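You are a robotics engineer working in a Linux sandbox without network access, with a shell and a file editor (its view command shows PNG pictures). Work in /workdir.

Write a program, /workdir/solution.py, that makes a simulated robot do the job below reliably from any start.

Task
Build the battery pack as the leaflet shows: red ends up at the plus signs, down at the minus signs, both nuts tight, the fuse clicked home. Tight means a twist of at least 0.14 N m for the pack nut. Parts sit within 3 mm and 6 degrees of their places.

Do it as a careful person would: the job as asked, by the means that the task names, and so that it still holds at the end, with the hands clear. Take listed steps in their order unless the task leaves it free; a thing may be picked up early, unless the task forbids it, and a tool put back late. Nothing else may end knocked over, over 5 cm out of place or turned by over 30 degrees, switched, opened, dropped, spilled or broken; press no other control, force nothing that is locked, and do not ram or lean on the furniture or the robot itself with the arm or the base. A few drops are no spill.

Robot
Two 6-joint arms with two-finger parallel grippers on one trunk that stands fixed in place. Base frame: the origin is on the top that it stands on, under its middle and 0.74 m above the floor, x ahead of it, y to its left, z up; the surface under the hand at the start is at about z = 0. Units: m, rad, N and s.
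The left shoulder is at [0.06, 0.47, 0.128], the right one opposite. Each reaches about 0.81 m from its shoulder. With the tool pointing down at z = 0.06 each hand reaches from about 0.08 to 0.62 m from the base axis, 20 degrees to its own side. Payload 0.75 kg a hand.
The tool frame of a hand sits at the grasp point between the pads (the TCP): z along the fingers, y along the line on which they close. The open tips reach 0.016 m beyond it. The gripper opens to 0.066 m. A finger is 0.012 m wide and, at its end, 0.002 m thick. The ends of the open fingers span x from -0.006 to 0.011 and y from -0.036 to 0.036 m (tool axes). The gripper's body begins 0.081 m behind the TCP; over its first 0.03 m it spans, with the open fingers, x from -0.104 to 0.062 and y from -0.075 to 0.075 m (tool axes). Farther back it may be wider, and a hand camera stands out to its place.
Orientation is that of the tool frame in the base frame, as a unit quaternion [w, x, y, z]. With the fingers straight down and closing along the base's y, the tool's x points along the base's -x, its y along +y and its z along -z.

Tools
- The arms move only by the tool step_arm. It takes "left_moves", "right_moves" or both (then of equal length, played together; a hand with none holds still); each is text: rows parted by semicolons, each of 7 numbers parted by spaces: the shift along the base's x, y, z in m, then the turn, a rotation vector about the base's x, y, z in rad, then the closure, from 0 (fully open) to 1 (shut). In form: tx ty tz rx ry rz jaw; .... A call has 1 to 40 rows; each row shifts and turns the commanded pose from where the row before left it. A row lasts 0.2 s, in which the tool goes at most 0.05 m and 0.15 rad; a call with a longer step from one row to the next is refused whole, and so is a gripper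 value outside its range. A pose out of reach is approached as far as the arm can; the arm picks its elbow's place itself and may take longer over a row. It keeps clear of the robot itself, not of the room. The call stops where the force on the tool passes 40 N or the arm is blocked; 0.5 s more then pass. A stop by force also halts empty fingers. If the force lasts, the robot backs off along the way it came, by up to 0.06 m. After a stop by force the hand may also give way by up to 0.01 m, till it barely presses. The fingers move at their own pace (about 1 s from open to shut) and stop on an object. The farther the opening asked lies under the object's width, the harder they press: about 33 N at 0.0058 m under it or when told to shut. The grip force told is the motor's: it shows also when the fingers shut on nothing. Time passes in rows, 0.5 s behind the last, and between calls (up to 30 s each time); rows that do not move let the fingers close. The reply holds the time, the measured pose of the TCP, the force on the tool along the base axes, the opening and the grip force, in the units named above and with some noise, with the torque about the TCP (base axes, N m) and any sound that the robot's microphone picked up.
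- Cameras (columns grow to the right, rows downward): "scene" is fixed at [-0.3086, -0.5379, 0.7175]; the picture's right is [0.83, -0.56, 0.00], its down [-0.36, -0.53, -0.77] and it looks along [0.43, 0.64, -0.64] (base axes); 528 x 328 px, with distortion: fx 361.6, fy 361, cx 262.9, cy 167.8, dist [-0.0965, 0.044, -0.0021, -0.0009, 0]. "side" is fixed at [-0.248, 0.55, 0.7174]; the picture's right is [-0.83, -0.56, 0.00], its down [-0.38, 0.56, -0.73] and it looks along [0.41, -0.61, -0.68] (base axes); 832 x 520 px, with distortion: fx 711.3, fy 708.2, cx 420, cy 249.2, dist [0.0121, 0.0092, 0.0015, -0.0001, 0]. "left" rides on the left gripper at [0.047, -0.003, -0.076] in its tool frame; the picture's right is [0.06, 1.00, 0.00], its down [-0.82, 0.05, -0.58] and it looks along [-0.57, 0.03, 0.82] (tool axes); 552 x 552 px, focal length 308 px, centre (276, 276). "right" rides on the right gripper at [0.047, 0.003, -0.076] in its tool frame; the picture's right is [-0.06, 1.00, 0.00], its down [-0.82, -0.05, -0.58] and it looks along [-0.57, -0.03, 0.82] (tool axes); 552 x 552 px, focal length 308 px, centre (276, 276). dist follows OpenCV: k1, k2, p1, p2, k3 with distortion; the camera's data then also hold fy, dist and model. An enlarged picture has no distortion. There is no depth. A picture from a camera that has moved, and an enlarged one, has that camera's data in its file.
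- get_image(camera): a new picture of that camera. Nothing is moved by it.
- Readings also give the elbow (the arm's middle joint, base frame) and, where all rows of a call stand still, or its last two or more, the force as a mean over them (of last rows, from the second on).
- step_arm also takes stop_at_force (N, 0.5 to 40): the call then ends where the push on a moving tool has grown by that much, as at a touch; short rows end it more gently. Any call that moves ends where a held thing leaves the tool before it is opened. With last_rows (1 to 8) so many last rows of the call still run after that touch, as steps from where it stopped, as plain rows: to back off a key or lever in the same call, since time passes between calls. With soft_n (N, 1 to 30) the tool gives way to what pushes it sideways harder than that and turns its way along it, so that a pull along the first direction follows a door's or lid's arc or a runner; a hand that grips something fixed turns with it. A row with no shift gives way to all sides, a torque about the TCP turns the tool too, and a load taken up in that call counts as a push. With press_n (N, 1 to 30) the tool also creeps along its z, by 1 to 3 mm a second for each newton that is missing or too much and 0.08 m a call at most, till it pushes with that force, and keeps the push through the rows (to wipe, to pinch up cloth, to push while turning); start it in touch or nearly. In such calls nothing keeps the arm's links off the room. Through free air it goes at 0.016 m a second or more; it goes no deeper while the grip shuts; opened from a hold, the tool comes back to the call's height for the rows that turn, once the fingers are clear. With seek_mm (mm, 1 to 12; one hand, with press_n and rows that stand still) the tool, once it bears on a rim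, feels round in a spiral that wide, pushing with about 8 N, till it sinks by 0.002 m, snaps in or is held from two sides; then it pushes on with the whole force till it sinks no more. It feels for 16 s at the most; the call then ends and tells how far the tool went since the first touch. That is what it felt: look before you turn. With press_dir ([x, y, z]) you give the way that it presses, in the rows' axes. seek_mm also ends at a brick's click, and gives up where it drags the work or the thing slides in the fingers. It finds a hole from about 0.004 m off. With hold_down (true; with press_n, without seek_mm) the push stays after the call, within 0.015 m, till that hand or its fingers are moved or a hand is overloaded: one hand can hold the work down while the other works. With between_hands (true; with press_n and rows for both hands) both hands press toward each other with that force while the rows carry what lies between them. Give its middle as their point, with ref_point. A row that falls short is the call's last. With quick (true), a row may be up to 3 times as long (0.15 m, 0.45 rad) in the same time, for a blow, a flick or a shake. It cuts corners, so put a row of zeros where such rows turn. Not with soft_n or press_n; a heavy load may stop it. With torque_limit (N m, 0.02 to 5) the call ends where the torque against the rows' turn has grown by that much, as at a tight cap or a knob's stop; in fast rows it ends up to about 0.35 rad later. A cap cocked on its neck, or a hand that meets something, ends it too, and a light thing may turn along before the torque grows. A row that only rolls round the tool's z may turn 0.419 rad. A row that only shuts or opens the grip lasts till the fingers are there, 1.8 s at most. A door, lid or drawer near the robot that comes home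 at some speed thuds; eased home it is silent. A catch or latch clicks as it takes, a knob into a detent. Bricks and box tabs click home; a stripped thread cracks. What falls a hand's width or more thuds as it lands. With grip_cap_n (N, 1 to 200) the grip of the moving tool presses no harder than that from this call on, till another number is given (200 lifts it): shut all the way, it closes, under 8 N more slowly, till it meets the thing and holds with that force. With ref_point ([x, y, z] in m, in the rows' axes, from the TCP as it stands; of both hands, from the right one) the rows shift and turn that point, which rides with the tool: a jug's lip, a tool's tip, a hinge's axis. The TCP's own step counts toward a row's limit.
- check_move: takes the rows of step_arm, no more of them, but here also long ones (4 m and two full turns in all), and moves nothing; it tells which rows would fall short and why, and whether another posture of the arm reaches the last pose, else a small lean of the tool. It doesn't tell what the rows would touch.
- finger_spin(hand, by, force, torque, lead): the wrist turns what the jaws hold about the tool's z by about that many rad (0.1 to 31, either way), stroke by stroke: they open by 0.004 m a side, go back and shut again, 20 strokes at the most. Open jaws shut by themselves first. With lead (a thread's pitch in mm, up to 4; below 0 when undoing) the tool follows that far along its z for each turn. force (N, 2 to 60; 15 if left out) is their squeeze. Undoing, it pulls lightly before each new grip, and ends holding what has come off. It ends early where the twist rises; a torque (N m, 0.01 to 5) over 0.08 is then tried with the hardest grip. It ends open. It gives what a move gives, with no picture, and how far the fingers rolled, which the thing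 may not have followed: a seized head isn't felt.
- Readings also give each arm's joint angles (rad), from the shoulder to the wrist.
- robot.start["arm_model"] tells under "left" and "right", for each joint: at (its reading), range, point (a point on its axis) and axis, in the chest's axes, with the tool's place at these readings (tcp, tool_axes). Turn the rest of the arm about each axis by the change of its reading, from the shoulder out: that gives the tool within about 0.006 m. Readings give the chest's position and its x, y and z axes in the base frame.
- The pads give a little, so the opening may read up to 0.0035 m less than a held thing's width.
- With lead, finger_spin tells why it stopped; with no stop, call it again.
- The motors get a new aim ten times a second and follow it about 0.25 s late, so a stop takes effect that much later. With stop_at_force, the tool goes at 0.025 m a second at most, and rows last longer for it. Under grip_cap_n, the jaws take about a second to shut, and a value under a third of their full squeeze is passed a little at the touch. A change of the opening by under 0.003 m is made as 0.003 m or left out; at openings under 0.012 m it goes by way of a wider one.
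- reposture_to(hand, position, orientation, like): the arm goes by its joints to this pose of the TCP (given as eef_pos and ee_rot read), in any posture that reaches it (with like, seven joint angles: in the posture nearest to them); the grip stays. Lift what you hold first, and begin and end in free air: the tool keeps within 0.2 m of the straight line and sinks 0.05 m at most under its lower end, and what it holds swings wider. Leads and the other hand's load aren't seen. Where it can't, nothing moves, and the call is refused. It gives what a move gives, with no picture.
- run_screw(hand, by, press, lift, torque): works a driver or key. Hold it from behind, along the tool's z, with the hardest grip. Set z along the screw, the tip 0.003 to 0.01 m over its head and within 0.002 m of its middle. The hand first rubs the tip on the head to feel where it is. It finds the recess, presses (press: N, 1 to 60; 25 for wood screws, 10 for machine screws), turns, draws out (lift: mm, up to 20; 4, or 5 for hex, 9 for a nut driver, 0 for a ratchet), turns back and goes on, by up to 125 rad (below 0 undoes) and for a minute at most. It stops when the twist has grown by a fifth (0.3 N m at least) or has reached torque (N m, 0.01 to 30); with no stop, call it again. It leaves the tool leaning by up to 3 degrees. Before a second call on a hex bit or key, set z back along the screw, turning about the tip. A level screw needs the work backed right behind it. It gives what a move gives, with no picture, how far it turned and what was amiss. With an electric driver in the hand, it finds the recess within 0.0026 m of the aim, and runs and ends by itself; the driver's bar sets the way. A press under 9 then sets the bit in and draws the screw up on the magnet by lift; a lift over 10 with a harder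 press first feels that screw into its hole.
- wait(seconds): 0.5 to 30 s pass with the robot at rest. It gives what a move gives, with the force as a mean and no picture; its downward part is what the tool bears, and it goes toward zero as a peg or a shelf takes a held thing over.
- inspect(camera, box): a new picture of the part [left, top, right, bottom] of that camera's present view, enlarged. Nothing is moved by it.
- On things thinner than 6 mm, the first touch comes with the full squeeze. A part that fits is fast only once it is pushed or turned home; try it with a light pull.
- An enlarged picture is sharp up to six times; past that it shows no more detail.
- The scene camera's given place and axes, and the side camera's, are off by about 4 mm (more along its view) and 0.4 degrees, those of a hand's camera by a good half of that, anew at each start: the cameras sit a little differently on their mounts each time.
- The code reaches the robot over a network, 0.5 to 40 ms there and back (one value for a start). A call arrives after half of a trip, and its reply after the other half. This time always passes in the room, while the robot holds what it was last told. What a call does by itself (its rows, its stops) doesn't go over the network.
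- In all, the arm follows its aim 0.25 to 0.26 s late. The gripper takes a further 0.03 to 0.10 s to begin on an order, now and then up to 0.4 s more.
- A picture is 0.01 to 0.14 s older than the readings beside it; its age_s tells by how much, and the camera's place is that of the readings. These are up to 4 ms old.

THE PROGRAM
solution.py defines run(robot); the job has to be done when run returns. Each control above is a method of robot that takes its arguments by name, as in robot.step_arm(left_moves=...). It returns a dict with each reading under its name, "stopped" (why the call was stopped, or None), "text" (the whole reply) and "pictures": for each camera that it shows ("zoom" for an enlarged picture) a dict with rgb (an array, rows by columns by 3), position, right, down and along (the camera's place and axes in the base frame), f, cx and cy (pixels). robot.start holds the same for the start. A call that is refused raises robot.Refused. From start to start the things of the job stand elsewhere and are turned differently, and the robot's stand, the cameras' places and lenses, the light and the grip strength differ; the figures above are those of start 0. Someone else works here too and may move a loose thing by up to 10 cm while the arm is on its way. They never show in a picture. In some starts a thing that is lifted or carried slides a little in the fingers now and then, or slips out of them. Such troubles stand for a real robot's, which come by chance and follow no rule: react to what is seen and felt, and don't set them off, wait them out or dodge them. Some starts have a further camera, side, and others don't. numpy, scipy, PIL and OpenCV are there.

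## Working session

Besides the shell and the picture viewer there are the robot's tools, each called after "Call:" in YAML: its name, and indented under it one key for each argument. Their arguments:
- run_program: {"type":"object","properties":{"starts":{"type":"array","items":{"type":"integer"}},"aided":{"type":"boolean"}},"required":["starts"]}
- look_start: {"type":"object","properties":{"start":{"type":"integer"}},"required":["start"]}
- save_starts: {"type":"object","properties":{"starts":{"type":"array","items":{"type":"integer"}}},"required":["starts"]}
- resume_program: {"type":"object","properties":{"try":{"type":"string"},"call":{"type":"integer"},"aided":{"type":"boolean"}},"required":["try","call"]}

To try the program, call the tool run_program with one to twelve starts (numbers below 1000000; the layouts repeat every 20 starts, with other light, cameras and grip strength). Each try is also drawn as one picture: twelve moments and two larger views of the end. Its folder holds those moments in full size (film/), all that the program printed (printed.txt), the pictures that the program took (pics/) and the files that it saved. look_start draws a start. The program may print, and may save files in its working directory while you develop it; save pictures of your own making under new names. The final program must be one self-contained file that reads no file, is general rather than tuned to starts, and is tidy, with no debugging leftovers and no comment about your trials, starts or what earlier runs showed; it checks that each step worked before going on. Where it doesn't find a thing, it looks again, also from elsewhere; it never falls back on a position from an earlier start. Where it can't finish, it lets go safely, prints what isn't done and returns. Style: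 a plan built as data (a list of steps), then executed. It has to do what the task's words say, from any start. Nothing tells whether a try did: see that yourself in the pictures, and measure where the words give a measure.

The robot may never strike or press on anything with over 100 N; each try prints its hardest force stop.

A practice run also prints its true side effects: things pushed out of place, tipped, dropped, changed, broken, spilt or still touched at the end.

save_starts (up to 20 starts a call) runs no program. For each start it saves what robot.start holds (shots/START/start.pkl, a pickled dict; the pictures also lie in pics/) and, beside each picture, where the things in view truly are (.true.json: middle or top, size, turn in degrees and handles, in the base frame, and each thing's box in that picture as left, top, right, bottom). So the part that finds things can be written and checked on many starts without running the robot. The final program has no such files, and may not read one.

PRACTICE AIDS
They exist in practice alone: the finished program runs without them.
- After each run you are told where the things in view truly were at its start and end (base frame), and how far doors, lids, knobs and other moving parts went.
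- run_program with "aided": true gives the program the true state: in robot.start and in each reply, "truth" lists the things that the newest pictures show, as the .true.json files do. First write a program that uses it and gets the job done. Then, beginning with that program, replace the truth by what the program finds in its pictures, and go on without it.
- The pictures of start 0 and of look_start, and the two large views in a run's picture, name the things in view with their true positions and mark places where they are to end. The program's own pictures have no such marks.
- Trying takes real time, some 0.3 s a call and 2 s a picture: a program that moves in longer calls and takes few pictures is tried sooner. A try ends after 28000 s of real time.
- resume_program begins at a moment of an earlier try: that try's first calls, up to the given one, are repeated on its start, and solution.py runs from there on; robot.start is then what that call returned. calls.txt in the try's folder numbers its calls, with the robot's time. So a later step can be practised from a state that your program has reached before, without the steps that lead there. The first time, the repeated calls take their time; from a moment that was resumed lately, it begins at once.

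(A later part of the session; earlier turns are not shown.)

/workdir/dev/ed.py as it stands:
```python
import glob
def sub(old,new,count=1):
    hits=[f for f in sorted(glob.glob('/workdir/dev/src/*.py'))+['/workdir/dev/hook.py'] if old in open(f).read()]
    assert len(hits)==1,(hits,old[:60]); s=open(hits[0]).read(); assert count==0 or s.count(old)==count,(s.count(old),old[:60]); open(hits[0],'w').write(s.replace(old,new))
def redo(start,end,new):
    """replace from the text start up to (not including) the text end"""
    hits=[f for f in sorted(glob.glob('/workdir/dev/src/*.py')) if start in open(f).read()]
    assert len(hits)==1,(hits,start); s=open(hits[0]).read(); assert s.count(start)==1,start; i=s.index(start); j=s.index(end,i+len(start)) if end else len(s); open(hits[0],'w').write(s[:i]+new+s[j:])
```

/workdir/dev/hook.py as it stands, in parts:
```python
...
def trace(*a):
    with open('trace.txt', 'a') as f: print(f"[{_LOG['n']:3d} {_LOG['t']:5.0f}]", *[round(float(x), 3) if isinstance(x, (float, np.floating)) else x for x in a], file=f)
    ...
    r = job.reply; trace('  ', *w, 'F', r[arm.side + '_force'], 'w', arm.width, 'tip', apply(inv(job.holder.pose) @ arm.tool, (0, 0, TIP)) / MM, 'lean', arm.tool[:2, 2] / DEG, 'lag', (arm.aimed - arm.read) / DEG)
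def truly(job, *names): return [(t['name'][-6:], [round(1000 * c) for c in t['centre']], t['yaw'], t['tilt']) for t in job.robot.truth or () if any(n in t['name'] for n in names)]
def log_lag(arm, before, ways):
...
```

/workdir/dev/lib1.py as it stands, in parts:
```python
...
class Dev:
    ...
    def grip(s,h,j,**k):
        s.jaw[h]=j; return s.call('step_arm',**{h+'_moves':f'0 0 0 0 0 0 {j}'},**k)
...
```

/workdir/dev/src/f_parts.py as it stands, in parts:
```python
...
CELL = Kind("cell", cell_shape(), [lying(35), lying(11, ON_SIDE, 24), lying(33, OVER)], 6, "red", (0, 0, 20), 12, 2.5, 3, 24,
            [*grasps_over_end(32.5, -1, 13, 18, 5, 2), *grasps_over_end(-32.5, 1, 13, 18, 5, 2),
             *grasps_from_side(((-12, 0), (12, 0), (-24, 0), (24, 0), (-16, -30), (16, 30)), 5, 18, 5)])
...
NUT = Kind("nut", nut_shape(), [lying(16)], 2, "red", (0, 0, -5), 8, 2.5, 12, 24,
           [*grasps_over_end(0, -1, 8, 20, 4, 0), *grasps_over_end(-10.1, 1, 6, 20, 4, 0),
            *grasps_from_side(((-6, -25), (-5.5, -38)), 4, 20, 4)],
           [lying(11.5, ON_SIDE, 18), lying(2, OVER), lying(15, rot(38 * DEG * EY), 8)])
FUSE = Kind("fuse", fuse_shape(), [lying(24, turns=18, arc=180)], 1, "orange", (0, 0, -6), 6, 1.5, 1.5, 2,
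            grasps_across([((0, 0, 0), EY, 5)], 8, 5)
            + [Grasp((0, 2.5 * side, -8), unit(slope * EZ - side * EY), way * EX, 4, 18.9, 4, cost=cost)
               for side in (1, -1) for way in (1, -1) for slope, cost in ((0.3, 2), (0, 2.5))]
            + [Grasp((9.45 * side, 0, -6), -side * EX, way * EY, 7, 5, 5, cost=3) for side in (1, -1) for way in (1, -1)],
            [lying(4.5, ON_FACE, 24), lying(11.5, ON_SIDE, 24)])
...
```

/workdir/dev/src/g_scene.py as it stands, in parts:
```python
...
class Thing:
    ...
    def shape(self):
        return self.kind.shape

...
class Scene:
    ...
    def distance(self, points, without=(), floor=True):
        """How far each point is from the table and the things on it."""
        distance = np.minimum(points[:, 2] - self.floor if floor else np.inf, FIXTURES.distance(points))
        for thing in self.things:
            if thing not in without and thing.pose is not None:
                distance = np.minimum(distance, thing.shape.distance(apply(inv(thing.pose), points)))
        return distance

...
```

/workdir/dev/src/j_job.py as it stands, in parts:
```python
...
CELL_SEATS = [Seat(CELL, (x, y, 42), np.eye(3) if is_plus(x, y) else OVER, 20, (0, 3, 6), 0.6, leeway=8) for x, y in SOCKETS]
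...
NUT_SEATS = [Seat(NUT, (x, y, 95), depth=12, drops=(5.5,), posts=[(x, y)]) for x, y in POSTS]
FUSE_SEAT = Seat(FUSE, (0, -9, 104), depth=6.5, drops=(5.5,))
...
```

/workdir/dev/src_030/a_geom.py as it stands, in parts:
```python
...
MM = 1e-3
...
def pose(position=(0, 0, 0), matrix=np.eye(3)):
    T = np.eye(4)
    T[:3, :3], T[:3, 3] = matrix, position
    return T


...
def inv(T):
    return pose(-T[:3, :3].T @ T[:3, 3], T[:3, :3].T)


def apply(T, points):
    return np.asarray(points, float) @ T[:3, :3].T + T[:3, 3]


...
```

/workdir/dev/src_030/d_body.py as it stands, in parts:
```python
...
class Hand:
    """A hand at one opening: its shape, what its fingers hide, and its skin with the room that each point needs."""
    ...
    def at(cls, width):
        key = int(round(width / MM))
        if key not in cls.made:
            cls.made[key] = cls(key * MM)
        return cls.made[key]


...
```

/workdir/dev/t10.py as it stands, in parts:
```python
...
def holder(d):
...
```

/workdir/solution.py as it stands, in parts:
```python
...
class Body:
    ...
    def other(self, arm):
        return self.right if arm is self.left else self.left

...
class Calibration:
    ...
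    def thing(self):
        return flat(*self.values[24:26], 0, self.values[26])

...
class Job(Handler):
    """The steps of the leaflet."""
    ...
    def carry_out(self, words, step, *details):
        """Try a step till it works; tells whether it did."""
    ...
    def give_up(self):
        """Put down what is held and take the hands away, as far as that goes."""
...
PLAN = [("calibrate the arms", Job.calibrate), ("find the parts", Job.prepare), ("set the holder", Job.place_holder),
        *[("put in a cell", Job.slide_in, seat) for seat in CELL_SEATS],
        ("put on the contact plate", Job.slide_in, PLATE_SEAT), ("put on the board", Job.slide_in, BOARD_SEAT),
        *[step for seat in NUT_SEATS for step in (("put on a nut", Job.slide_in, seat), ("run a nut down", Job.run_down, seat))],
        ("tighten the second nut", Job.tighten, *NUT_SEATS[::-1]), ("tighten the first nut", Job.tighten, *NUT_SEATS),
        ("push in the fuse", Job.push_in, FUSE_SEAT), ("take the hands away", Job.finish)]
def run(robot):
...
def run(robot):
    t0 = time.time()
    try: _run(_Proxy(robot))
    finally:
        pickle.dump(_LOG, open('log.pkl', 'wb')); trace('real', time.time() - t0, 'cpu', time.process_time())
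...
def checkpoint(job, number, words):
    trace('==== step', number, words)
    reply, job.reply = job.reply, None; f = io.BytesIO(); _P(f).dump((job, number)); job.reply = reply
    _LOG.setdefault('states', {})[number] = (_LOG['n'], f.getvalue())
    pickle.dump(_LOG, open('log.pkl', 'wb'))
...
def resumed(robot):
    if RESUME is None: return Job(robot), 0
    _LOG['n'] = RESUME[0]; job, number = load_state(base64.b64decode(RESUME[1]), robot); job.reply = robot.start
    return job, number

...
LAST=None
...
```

Call:
resume_program:
  try: "030_start29"
  call: 474
  aided: true

```text
start 29: the program ran to its end; ended at 1818 s after 488 calls; force stops 0; side effects: none; picture: runs/031_start29/film.png
truly, at the start (base frame, m): cell holder middle [0.276, 0.05, 0.047], turned 88.0 degrees; pack cell middle [0.349, 0.309, 0.037], turned 162.0 degrees; pack cell middle [0.272, 0.24, 0.037], turned 86.0 degrees; pack cell middle [0.323, 0.159, 0.033], turned -34.0 degrees; pack cell middle [0.296, 0.301, 0.037], turned -21.0 degrees; pack cell middle [0.357, 0.222, 0.037], turned -154.0 degrees; pack cell middle [0.29, 0.201, 0.037], turned 50.0 degrees; contact plate middle [0.35, -0.14, 0.009], turned -90.0 degrees; protection board middle [0.356, -0.081, 0.018], turned 168.0 degrees; blade fuse middle [0.218, -0.19, 0.014], turned -90.0 degrees; pack nut middle [0.201, -0.083, 0.011], turned -171.0 degrees; pack nut middle [0.218, -0.135, 0.011], turned -90.0 degrees; lid tray middle [0.29, -0.14, 0.008], turned -90.0 degrees; cell tray middle [0.29, 0.255, 0.009], turned -90.0 degrees; battery pack leaflet middle [0.537, 0.002, 0.133], turned -89.0 degrees
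truly, at the end (base frame, m): cell holder middle [0.234, 0.02, 0.047], turned 156.0 degrees; pack cell middle [0.261, 0.021, 0.041], turned 122.0 degrees; pack cell middle [0.251, -0.001, 0.041], turned -21.0 degrees; pack cell middle [0.23, 0.009, 0.041], turned -163.0 degrees; pack cell middle [0.24, 0.031, 0.041], turned -154.0 degrees; pack cell middle [0.208, 0.019, 0.041], turned -52.0 degrees; pack cell middle [0.218, 0.041, 0.041], turned 125.0 degrees; contact plate middle [0.234, 0.019, 0.074], turned -24.0 degrees; protection board middle [0.234, 0.019, 0.085], turned 156.0 degrees; blade fuse middle [0.238, 0.027, 0.094], turned -24.0 degrees; pack nut middle [0.187, 0.041, 0.089], turned 141.0 degrees; pack nut middle [0.282, -0.001, 0.089], turned -41.0 degrees; cell tray middle [0.29, 0.255, 0.009], turned -90.0 degrees; lid tray middle [0.29, -0.14, 0.008], turned -90.0 degrees
Trouble while trying to put on a nut: the nut is not where it was.
Trouble while trying to put on a nut: no nut can be picked up.
Trouble while trying to tighten the first nut: the right hand is held up.
The pack is built.
```

Call:
resume_program:
  try: "030_start31"
  call: 818
  aided: true

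```text
start 31: the program ran to its end; ended at 1728 s after 105 calls; force stops 0; side effects: none; picture: runs/032_start31/film.png
truly, at the start (base frame, m): cell holder middle [0.292, -0.016, 0.047], turned 15.0 degrees; pack cell middle [0.381, 0.182, 0.033], turned -5.0 degrees; pack cell middle [0.306, 0.196, 0.037], turned 57.0 degrees; pack cell middle [0.255, 0.105, 0.037], turned -90.0 degrees; pack cell middle [0.223, 0.134, 0.037], turned 95.0 degrees; pack cell middle [0.247, 0.177, 0.037], turned -27.0 degrees; pack cell middle [0.345, 0.227, 0.037], turned -95.0 degrees; contact plate middle [0.341, -0.252, 0.009], turned 90.0 degrees; protection board middle [0.199, -0.158, 0.018], turned -177.0 degrees; blade fuse middle [0.214, -0.276, 0.014], turned -93.0 degrees; pack nut middle [0.219, -0.17, 0.012], turned -93.0 degrees; pack nut middle [0.197, -0.228, 0.011], turned 14.0 degrees; cell tray middle [0.29, 0.155, 0.009], turned -90.0 degrees; lid tray middle [0.289, -0.23, 0.008], turned -93.0 degrees; battery pack leaflet middle [0.527, -0.021, 0.133], turned -92.0 degrees
truly, at the end (base frame, m): cell holder middle [0.242, 0.01, 0.047], turned 1.0 degrees; pack cell middle [0.218, -0.003, 0.041], turned 64.0 degrees; pack cell middle [0.242, -0.002, 0.041], turned 64.0 degrees; pack cell middle [0.241, 0.022, 0.041], turned -32.0 degrees; pack cell middle [0.217, 0.021, 0.041], turned 116.0 degrees; pack cell middle [0.265, 0.022, 0.041], turned -125.0 degrees; pack cell middle [0.265, -0.002, 0.041], turned 170.0 degrees; contact plate middle [0.242, 0.01, 0.074], turned -180.0 degrees; protection board middle [0.242, 0.01, 0.085], turned 1.0 degrees; blade fuse middle [0.242, 0.002, 0.094], turned -180.0 degrees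; pack nut middle [0.19, 0.009, 0.089], turned -109.0 degrees; pack nut middle [0.294, 0.01, 0.089], turned -36.0 degrees; lid tray middle [0.288, -0.231, 0.008], turned -93.0 degrees; cell tray middle [0.29, 0.155, 0.009], turned -90.0 degrees
Trouble while trying to push in the fuse: the fuse is not where it was.
Trouble while trying to push in the fuse: the fingers missed the fuse.
The pack is built.
```

```bash
cd /workdir/runs; grep -v "steer\| try\|>>" 031_start29/trace.txt | grep -v "stroke\|  sight nut\|twist \|in hand\|guide" | cut -c1-210 | head -40;  echo; grep -v "steer\| try\|>>" 032_start31/trace.txt | cut -c1-210 | head -30; grep -B8 "held up" 031_start29/trace.txt | cut -c1-200
```

```text
[474     0] ==== step 13 put on a nut
[474     0] pick nut right [208.05 -84.37  14.77] yaw -89.98
[476  1006] TROUBLE the nut is not where it was
[490  1056]   sight holder 0.809 331 moved [ 0.78  0.57 -1.35  0.1  -0.08  0.03] [249.39   9.58  -0.54]
[494  1064]   examine nut 0.538 [211.41 -33.7    6.2 ] [-1.   -0.02 -0.  ] [('ck nut', [210, -33, 10], 93.0, 90), ('ck nut', [291, -7, 91], 14.0, 0)]
[494  1064] TROUBLE no nut can be picked up
[506  1084] holder to [250.  60.] 159.14 from [248.35   9.07] 159.14
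[506  1084] pick holder left [248.35   9.07   0.7 ] yaw -20.86
[508  1118]   sight holder 0.711 248 moved [ 1.09  0.7  -0.73 -0.18  0.13  0.1 ] [249.45   9.77  -0.02]
[513  1126]   closed on holder left 0.052 [-0.76  0.16 -1.03  0.04  0.04 -0.09]
[519  1135]   sight holder 0.735 263 moved [-0.64 -1.36 -0.35  0.25 -0.28  0.35] [249.36  58.64  -0.35]
[521  1137]   sight holder 0.748 297 moved [ 0.24 -0.61  0.46 -0.08 -0.03  0.08] [249.61  58.03   0.12]
[525  1148]   examine nut 0.624 [209.83 -34.52  11.55] [-1.   -0.06 -0.  ] [('ck nut', [210, -33, 10], 93.0, 90), ('ck nut', [291, 41, 91], 15.0, 0)]
[525  1148] pick nut right [209.83 -34.52  11.55] yaw -163.581
[533  1163]   closed on nut right 0.019 [-0.05 -1.31 -1.08 -0.29 -0.19  0.3 ]
[534  1165] hand over [177.49  -0.57 166.98] [ 0.56  0.63 -0.55] [  89.      4.49  114.76  -73.19   34.88 -100.67] [ 55.3    7.08 112.6   73.74  51.16 -15.61]
[543  1186]   closed on nut left 0.018 [-0.34 -0.87  0.15 -0.28  0.23 -0.75]
[549  1203]   sight holder 0.718 196 moved [-1.38  0.6  -0.24 -0.17  0.33 -0.22] [248.22  58.63  -0.12]
[553  1206]   sight holder 0.751 166 moved [ 0.33  0.61 -0.22  0.2  -0.27  0.34] [248.55  59.24  -0.34]
[554  1206]   views differ [-0.21  0.29 -0.39  0.2  -0.27  0.35]
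[565  1221]   over [ 0.43 -0.04 -0.84  0.03  0.11 -0.08]
[567  1224]   entered [ 0.53 -0.01 -0.21  0.13  0.25 -0.25]
[568  1225]   down 0.005 [ 0.76 -0.53  0.81 -0.19 -0.24 -0.2 ]
[569  1225]   held at [ 1.06  0.73  4.63  0.28 -0.37  0.22]
[573  1229]   sight holder 0.921 361 moved [-0.4   0.09 -0.1   0.23 -0.06 -0.63] [248.16  59.33  -0.44]
[573  1229]   seated [-0.45  0.56  5.56 -0.52  0.44  0.  ]
[573  1229] ==== step 14 run a nut down
[607  1298]   sight holder 0.87 320 moved [-4.17 -4.15 -0.11 -0.3  -0.04  0.8 ] [243.98  55.18  -0.55]
[607  1298] ==== step 15 tighten the second nut
[607  1298]   twosome 2.0 0.025 left [71.52 15.75 93.58 -0.4  70.69 -8.49] [47.31 37.78 75.34 59.05 70.93 74.21]
[665  1397]   twists [0.11] [('holder', [244, 46, 47], 169.0, 0), ('ck nut', [193, 56, 89], -153.0, 0), ('ck nut', [295, 35, 91], 22.0, 0)]
[677  1412]   twists [0.11 0.11] [('holder', [246, 47, 47], 167.0, 0), ('ck nut', [195, 59, 88], -176.0, 0), ('ck nut', [296, 35, 91], 22.0, 0)]
[688  1425]   twists [0.11 0.11 0.16] [('holder', [247, 49, 47], 164.0, 0), ('ck nut', [197, 64, 88], 172.0, 0), ('ck nut', [297, 35, 91], 22.0, 0)]
[701  1441]   twists [0.11 0.11 0.16 0.18] [('holder', [249, 51, 47], 161.0, 0), ('ck nut', [199, 68, 88], 161.0, 0), ('ck nut', [298, 34, 91], 22.0, 0)]
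[713  1455]   twists [0.11 0.11 0.16 0.18 0.18] [('holder', [249, 53, 47], 159.0, 0), ('ck nut', [201, 72, 88], 152.0, 0), ('ck nut', [298, 34, 91], 22.0, 0)]
[726  1471]   twists [0.11 0.11 0.16 0.18 0.18 0.19] [('holder', [251, 55, 47], 156.0, 0), ('ck nut', [203, 76, 88], 144.0, 0), ('ck nut', [298, 34, 91], 22.0, 0)]
[732  1482]   sight holder 0.868 315 moved [12.49 -1.04  0.44  0.11 -0.09 -3.42] [256.47  54.14  -0.1 ]
[732  1482] ==== step 16 tighten the first nut
[732  1482]   twosome 2.0 0.025 right [ 64.48  46.74  40.95  -0.32  91.91 -46.97] [ 92.33   9.5  123.9  -74.63  52.8  -58.88]
[745  1504] TROUBLE the right hand is held up

[818     0] ==== step 17 push in the fuse
[818     0] pick fuse right [ 221.6  -276.8    23.85] yaw -92.26
[820  1525]   sight fuse 0.483 28 moved [ 8.76 -0.23  0.12 -0.39  0.22  1.99] [ 230.36 -277.03   23.97]
[820  1525] TROUBLE the fuse is not where it was
[834  1552]   examine fuse 0.892 [ 231.49 -274.73    7.2 ] [-0.09  1.   -0.  ] [('e fuse', [224, -276, 14], -22.0, 90)]
[834  1552] pick fuse right [ 231.49 -274.73    7.2 ] yaw -84.884
[836  1559]   sight fuse 1.0 65 moved [-1.01  3.61  2.23 -2.87 -0.5  -0.39] [ 230.48 -271.12    9.42]
[840  1565]   closed on fuse right 0.004 [ 0.35 -0.27  0.43 -0.49  0.12 -0.02]
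[841  1567] hand over [121.67   2.24 183.42] [ 0.22  0.46 -0.86] [ 87.24   5.56  97.01 -14.74  49.85  29.04] [ 63.99   2.   119.31  77.92  43.5   74.74]
[845  1578]   sight fuse 0.685 37 moved [-0.75 -2.98 -2.12 -0.13  0.75  0.47] [125.2   11.31 166.79]
[851  1590]   closed on fuse left 0.012 [ 0.53  0.15 -0.61 -0.1  -0.16 -0.28]
[853  1593] TROUBLE the fingers missed the fuse
[866  1616] aside fuse [  80.   -180.      8.74]
[872  1631]   examine fuse 0.695 [  71.99 -184.12    2.45] [-0.87 -0.49  0.  ] [('e fuse', [74, -180, 2], 119.0, 90)]
[874  1636]   examine fuse 0.867 [  72.31 -184.43    2.72] [-0.87 -0.5   0.  ] [('e fuse', [74, -180, 2], 119.0, 90)]
[874  1636] pick fuse right [  72.31 -184.43    2.72] yaw -150.071
[876  1640]   sight fuse 0.723 81 moved [-0.53 -0.55  0.32 -1.    0.98 -0.47] [  71.77 -184.98    3.03]
[880  1646]   closed on fuse right 0.018 [-0.08 -0.41 -0.81  0.06 -0.16  0.22]
[881  1647] hand over [117.77  -1.42 198.96] [ 0.68  0.68 -0.27] [103.15   6.2  117.5  -93.98  54.82 -90.75] [ 77.23  -6.   111.74  17.58  31.18  20.73]
[885  1662]   sight fuse 0.983 58 moved [ 0.83 -0.65 -2.54  0.39 -0.49  0.03] [128.57  15.21 196.95]
[889  1668]   closed on fuse left 0.004 [-0.83 -0.9  -0.35 -0.2   0.07  0.46]
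[894  1686]   in hand fuse 1.0 32 off [ 0.57  0.02 -0.72  0.28  0.99  0.09] 0.004
[895  1686]   sight holder 0.659 184 moved [-0.44  1.9  -0.8   0.65 -0.19  0.35] [247.64  10.14  -0.89]
[897  1690]   in hand fuse 1.0 32 off [-0.22 -0.01  0.13  0.07  0.76  0.11] 0.004
[898  1690]   sight holder 0.648 173 moved [ 0.34 -0.93  0.16 -0.34 -0.1   0.01] [247.99   9.21  -0.74]
[898  1690]   views differ [ 0.17 -0.32  0.21 -0.34 -0.1   0.01]
[908  1704]   over [-0.15  0.2  -0.7  -0.08 -0.02 -0.23]
[909  1705]   entered [-1.6   0.62 -1.34  0.24  0.21 -0.01]
[909  1705] [('holder', [242, 8, 47], 1.0, 0), ('e fuse', [243, 0, 100], -179.0, 2)]
[910  1706]    press 15 None F [3.3, -10.7, 15.0] w 0.004 tip [ -2.72  -9.24 101.71] lean [-1.1  -0.73] lag [-0.    0.09  0.62 -0.38  0.15 -0.03]
[732  1482]   twosome 2.0 0.025 right [ 64.48  46.74  40.95  -0.32  91.91 -46.97] [ 92.33   9.5  123.9  -74.63  52.8  -58.88]
[734  1489]   sight nut 0.908 69 moved [ 1.64  2.15 -0.58  0.05  0.04  0.  ] [209.68  76.71  94.01]
[736  1492]      steer [-0.64 -0.05 -0.74 -0.21  0.9  -0.45]
[738  1495]      steer [ 0.26 -0.58  0.08 -0.05  0.41  0.26]
[741  1499]   sight nut 0.855 65 moved [0.85 0.   1.27 0.   0.   0.  ] [304.22  32.99  97.89]
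[743  1502]      steer [-5.48  1.7  -0.75 -0.43 -0.49  0.41]
[744  1503]      steer [-5.26  2.09 -0.16 -0.45 -0.48  0.4 ]
[745  1504]      steer [-6.86  2.97  0.29 -0.3  -0.11  0.5 ]
[745  1504] TROUBLE the right hand is held up
```

```bash
cd /workdir/runs; tail -1 031_start29/trace.txt 032_start31/trace.txt 2>/dev/null || (tail -n1 031_start29/trace.txt; tail -n1 032_start31/trace.txt); ls -l --time-style=full-iso 031_start29/ 032_start31/ | cut -c30-; for d in 027* 028* 030*; do echo -n "$d "; tail -n1 $d/trace.txt; done; uptime
```

```text
[962  1818] real 3193.453 cpu 117.281
[923  1728] real 639.205 cpu 33.112


0396 1970-01-01 00:00:00.000000000 +0000 calls.txt
4096 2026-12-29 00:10:04.250221190 +0000 film
9363 1970-01-01 00:00:00.000000000 +0000 film.png
5197 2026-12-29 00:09:02.078218679 +0000 log.pkl
4096 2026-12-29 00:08:52.457336945 +0000 pics
 223 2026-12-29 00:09:02.002218676 +0000 printed.txt
3239 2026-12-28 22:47:04.446699315 +0000 solution.py
1153 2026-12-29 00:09:02.090218679 +0000 trace.txt



9544 1970-01-01 00:00:00.000000000 +0000 calls.txt
4096 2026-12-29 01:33:39.414423780 +0000 film
6082 1970-01-01 00:00:00.000000000 +0000 film.png
6281 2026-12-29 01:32:31.906421053 +0000 log.pkl
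4096 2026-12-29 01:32:16.908536358 +0000 pics
 162 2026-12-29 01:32:31.882421052 +0000 printed.txt
3239 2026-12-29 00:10:44.284579574 +0000 solution.py
5861 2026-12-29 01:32:31.910421053 +0000 trace.txt
027_start11 [746  1377] real 2865.552 cpu 395.577
027_start12 [663  1191] real 2551.624 cpu 259.627
027_start13 [360   731] real 1540.075 cpu 207.532
027_start14 [362   740] real 1707.278 cpu 234.228
027_start16 [653  1142] real 2602.351 cpu 197.353
027_start17 [795  1336] real 2938.023 cpu 323.023
027_start18 [456  1099] real 2549.393 cpu 372.779
027_start19 [1010  1609] real 4644.168 cpu 221.96
027_start2 [623  1059] real 2577.773 cpu 182.118
027_start3 [1025  1736] real 3599.548 cpu 412.571
027_start4 [542  1017] real 2203.44 cpu 221.047
027_start8 [649  1156] real 2705.563 cpu 220.028
028_start13 [1104  1772] real 6082.648 cpu 234.596
028_start17 [809  1350] real 4113.134 cpu 212.877
028_start4 [752  1276] real 4026.171 cpu 205.567
030_start20 [1025  1975] real 6287.206 cpu 598.449
030_start21 [815  1455] real 4883.912 cpu 331.282
030_start23 [1033  2086] real 6868.238 cpu 730.024
030_start25 [860  1631] real 5139.615 cpu 397.781
030_start26 [811  1543] real 5296.24 cpu 406.496
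030_start27 [1128  2229] real 7549.148 cpu 949.375
030_start28 [923  1711] real 5349.461 cpu 400.655
030_start29 [583  1388] real 3824.258 cpu 589.632
030_start30 [1042  2135] real 7105.464 cpu 977.758
030_start31 [1015  1906] real 6107.577 cpu 546.682
030_start35 [685  2003] real 5304.992 cpu 1034.104
030_start38 [931  1772] real 5531.867 cpu 441.638
 01:34:17 up 16:03,  0 users,  load average: 0.07, 0.05, 0.00
```

```bash
cd /workdir/dev; cat > t74.py <<'E'
from dv import *
for kind,seat,idx in ((FUSE,FUSE_SEAT,range(10,18)),(NUT,NUT_SEATS[0],(24,48,72)),(CELL,CELL_SEATS[0],(0,24,48,72,96,120,144,168)),(CELL,CELL_SEATS[1],(0,24,48,72,96,120,144,168))):
  for i in idx:
    held=kind.grasps[i]; grip=inv(held.pose); out=[]
    for g in kind.grasps:
        if (seat.pose@g.pose)[2,2]<-0.97:
            out.append([Hand.at(held.width).shape.distance(apply(grip@g.pose,Hand.at(w).skin)).min()/MM for w in (g.opening,g.width)])
    out=np.array(out); b=out[:,0].argmax()
    print(kind.name,i,'best open',out[b],'best of min',out.min(1).max().round(2))
E
python t74.py
```

```text
fuse 10 best open [1.6  1.75] best of min 1.6
fuse 11 best open [1.03 0.99] best of min 0.99
fuse 12 best open [2.47 2.04] best of min 2.04
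fuse 13 best open [1.77 1.56] best of min 1.56
fuse 14 best open [2.47 2.04] best of min 2.04
fuse 15 best open [1.77 1.56] best of min 1.56
fuse 16 best open [1.6  1.75] best of min 1.6
fuse 17 best open [1.03 0.99] best of min 0.99
nut 24 best open [4.14 1.28] best of min 2.53
nut 48 best open [1.41 1.8 ] best of min 1.41
nut 72 best open [2.4  0.91] best of min 0.91
cell 0 best open [-5. -5.] best of min -5.0
cell 24 best open [30.39 30.04] best of min 30.23
cell 48 best open [18.25 18.25] best of min 18.25
cell 72 best open [2.25 2.17] best of min 2.17
cell 96 best open [29.1 29.1] best of min 29.1
cell 120 best open [0.04 0.17] best of min 0.04
cell 144 best open [27.6 27.6] best of min 27.6
cell 168 best open [-12.17 -12.17] best of min -12.17
cell 0 best open [30.39 30.04] best of min 30.23
cell 24 best open [-5. -5.] best of min -5.0
cell 48 best open [2.98 2.73] best of min 2.73
cell 72 best open [23.63 23.63] best of min 23.63
cell 96 best open [1.19 0.74] best of min 0.74
cell 120 best open [30.13 30.03] best of min 30.1
cell 144 best open [-4.21 -3.99] best of min -4.21
cell 168 best open [25.87 25.87] best of min 25.87
```

```bash
cd /workdir/dev; python - <<'E'
from ed import *
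redo('''        taker, ways = self.other(giver), []''','''        grasps = [grasp for grasp, room''','''        taker, ways = self.other(giver), []

        def between_hands(grasp, width):
            return Hand.at(held.width).shape.distance(apply(grip @ grasp.pose, Hand.at(width).skin)).min()

        rooms = {grasp: between_hands(grasp, grasp.opening) for grasp in thing.kind.grasps
                 if (self.holder.pose @ seat.pose @ grasp.pose)[2, 2] < -0.97 and between_hands(grasp, grasp.width) > 0}
''')
redo('''def run(robot):
    job, first''',None,'''def run(robot):
    job = Job(robot)
    job, first = resumed(robot)  #dev
    for number, step in enumerate(PLAN):
        if number < first or LAST and number >= LAST: continue  #dev
        checkpoint(job, number, step[0])  #dev
        if not job.carry_out(*step):
            job.give_up()
            print("Not done: " + "; ".join(words for words, *_ in PLAN[number:]) + ".")
            return
    checkpoint(job, number + 1, "end")  #dev
    print("The pack is built.")
''')
E
grep -n "Trouble as\|except " src/*.py; python build.py final; python -m pyflakes ../solution.py 2>&1 | head; awk 'length>125' ../solution.py | wc -l; awk 'length>120' ../solution.py | wc -l; grep -n "trace\|keep(\|say(\|truly\|log_lag\|merit = " ../solution.py
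```

```text
src/e_arm.py:174:        except self.robot.Refused as refusal:
src/h_work.py:107:            except Blocked:
src/h_work.py:118:            except Blocked:
src/j_job.py:239:            except Trouble as trouble:
src/j_job.py:250:            except Trouble as trouble:
2205 lines
python3.13: No module named pyflakes
18
58
790:            cost = np.sum((error - some @ step) ** 2) + 0.6 * np.trace(some @ (scatter + turning) @ some.T)
```

```bash
cd /workdir/dev; python - <<'E'
from ed import *
sub('''            except Trouble as trouble:
                print(f"Trouble while trying to {words}: {trouble}.")
''','''            except Exception as trouble:
                print(f"Trouble while trying to {words}: {trouble}.")
                if not isinstance(trouble, Trouble): import traceback; trace(traceback.format_exc())  #dev
''')
sub('''            except Trouble as trouble:
                print(f"Trouble while giving up''','''            except Exception as trouble:
                print(f"Trouble while giving up''')
sub("for t in job.robot.truth or ()","for t in job.robot.truth or ()")
E
python build.py
```

```text
2322 lines
```

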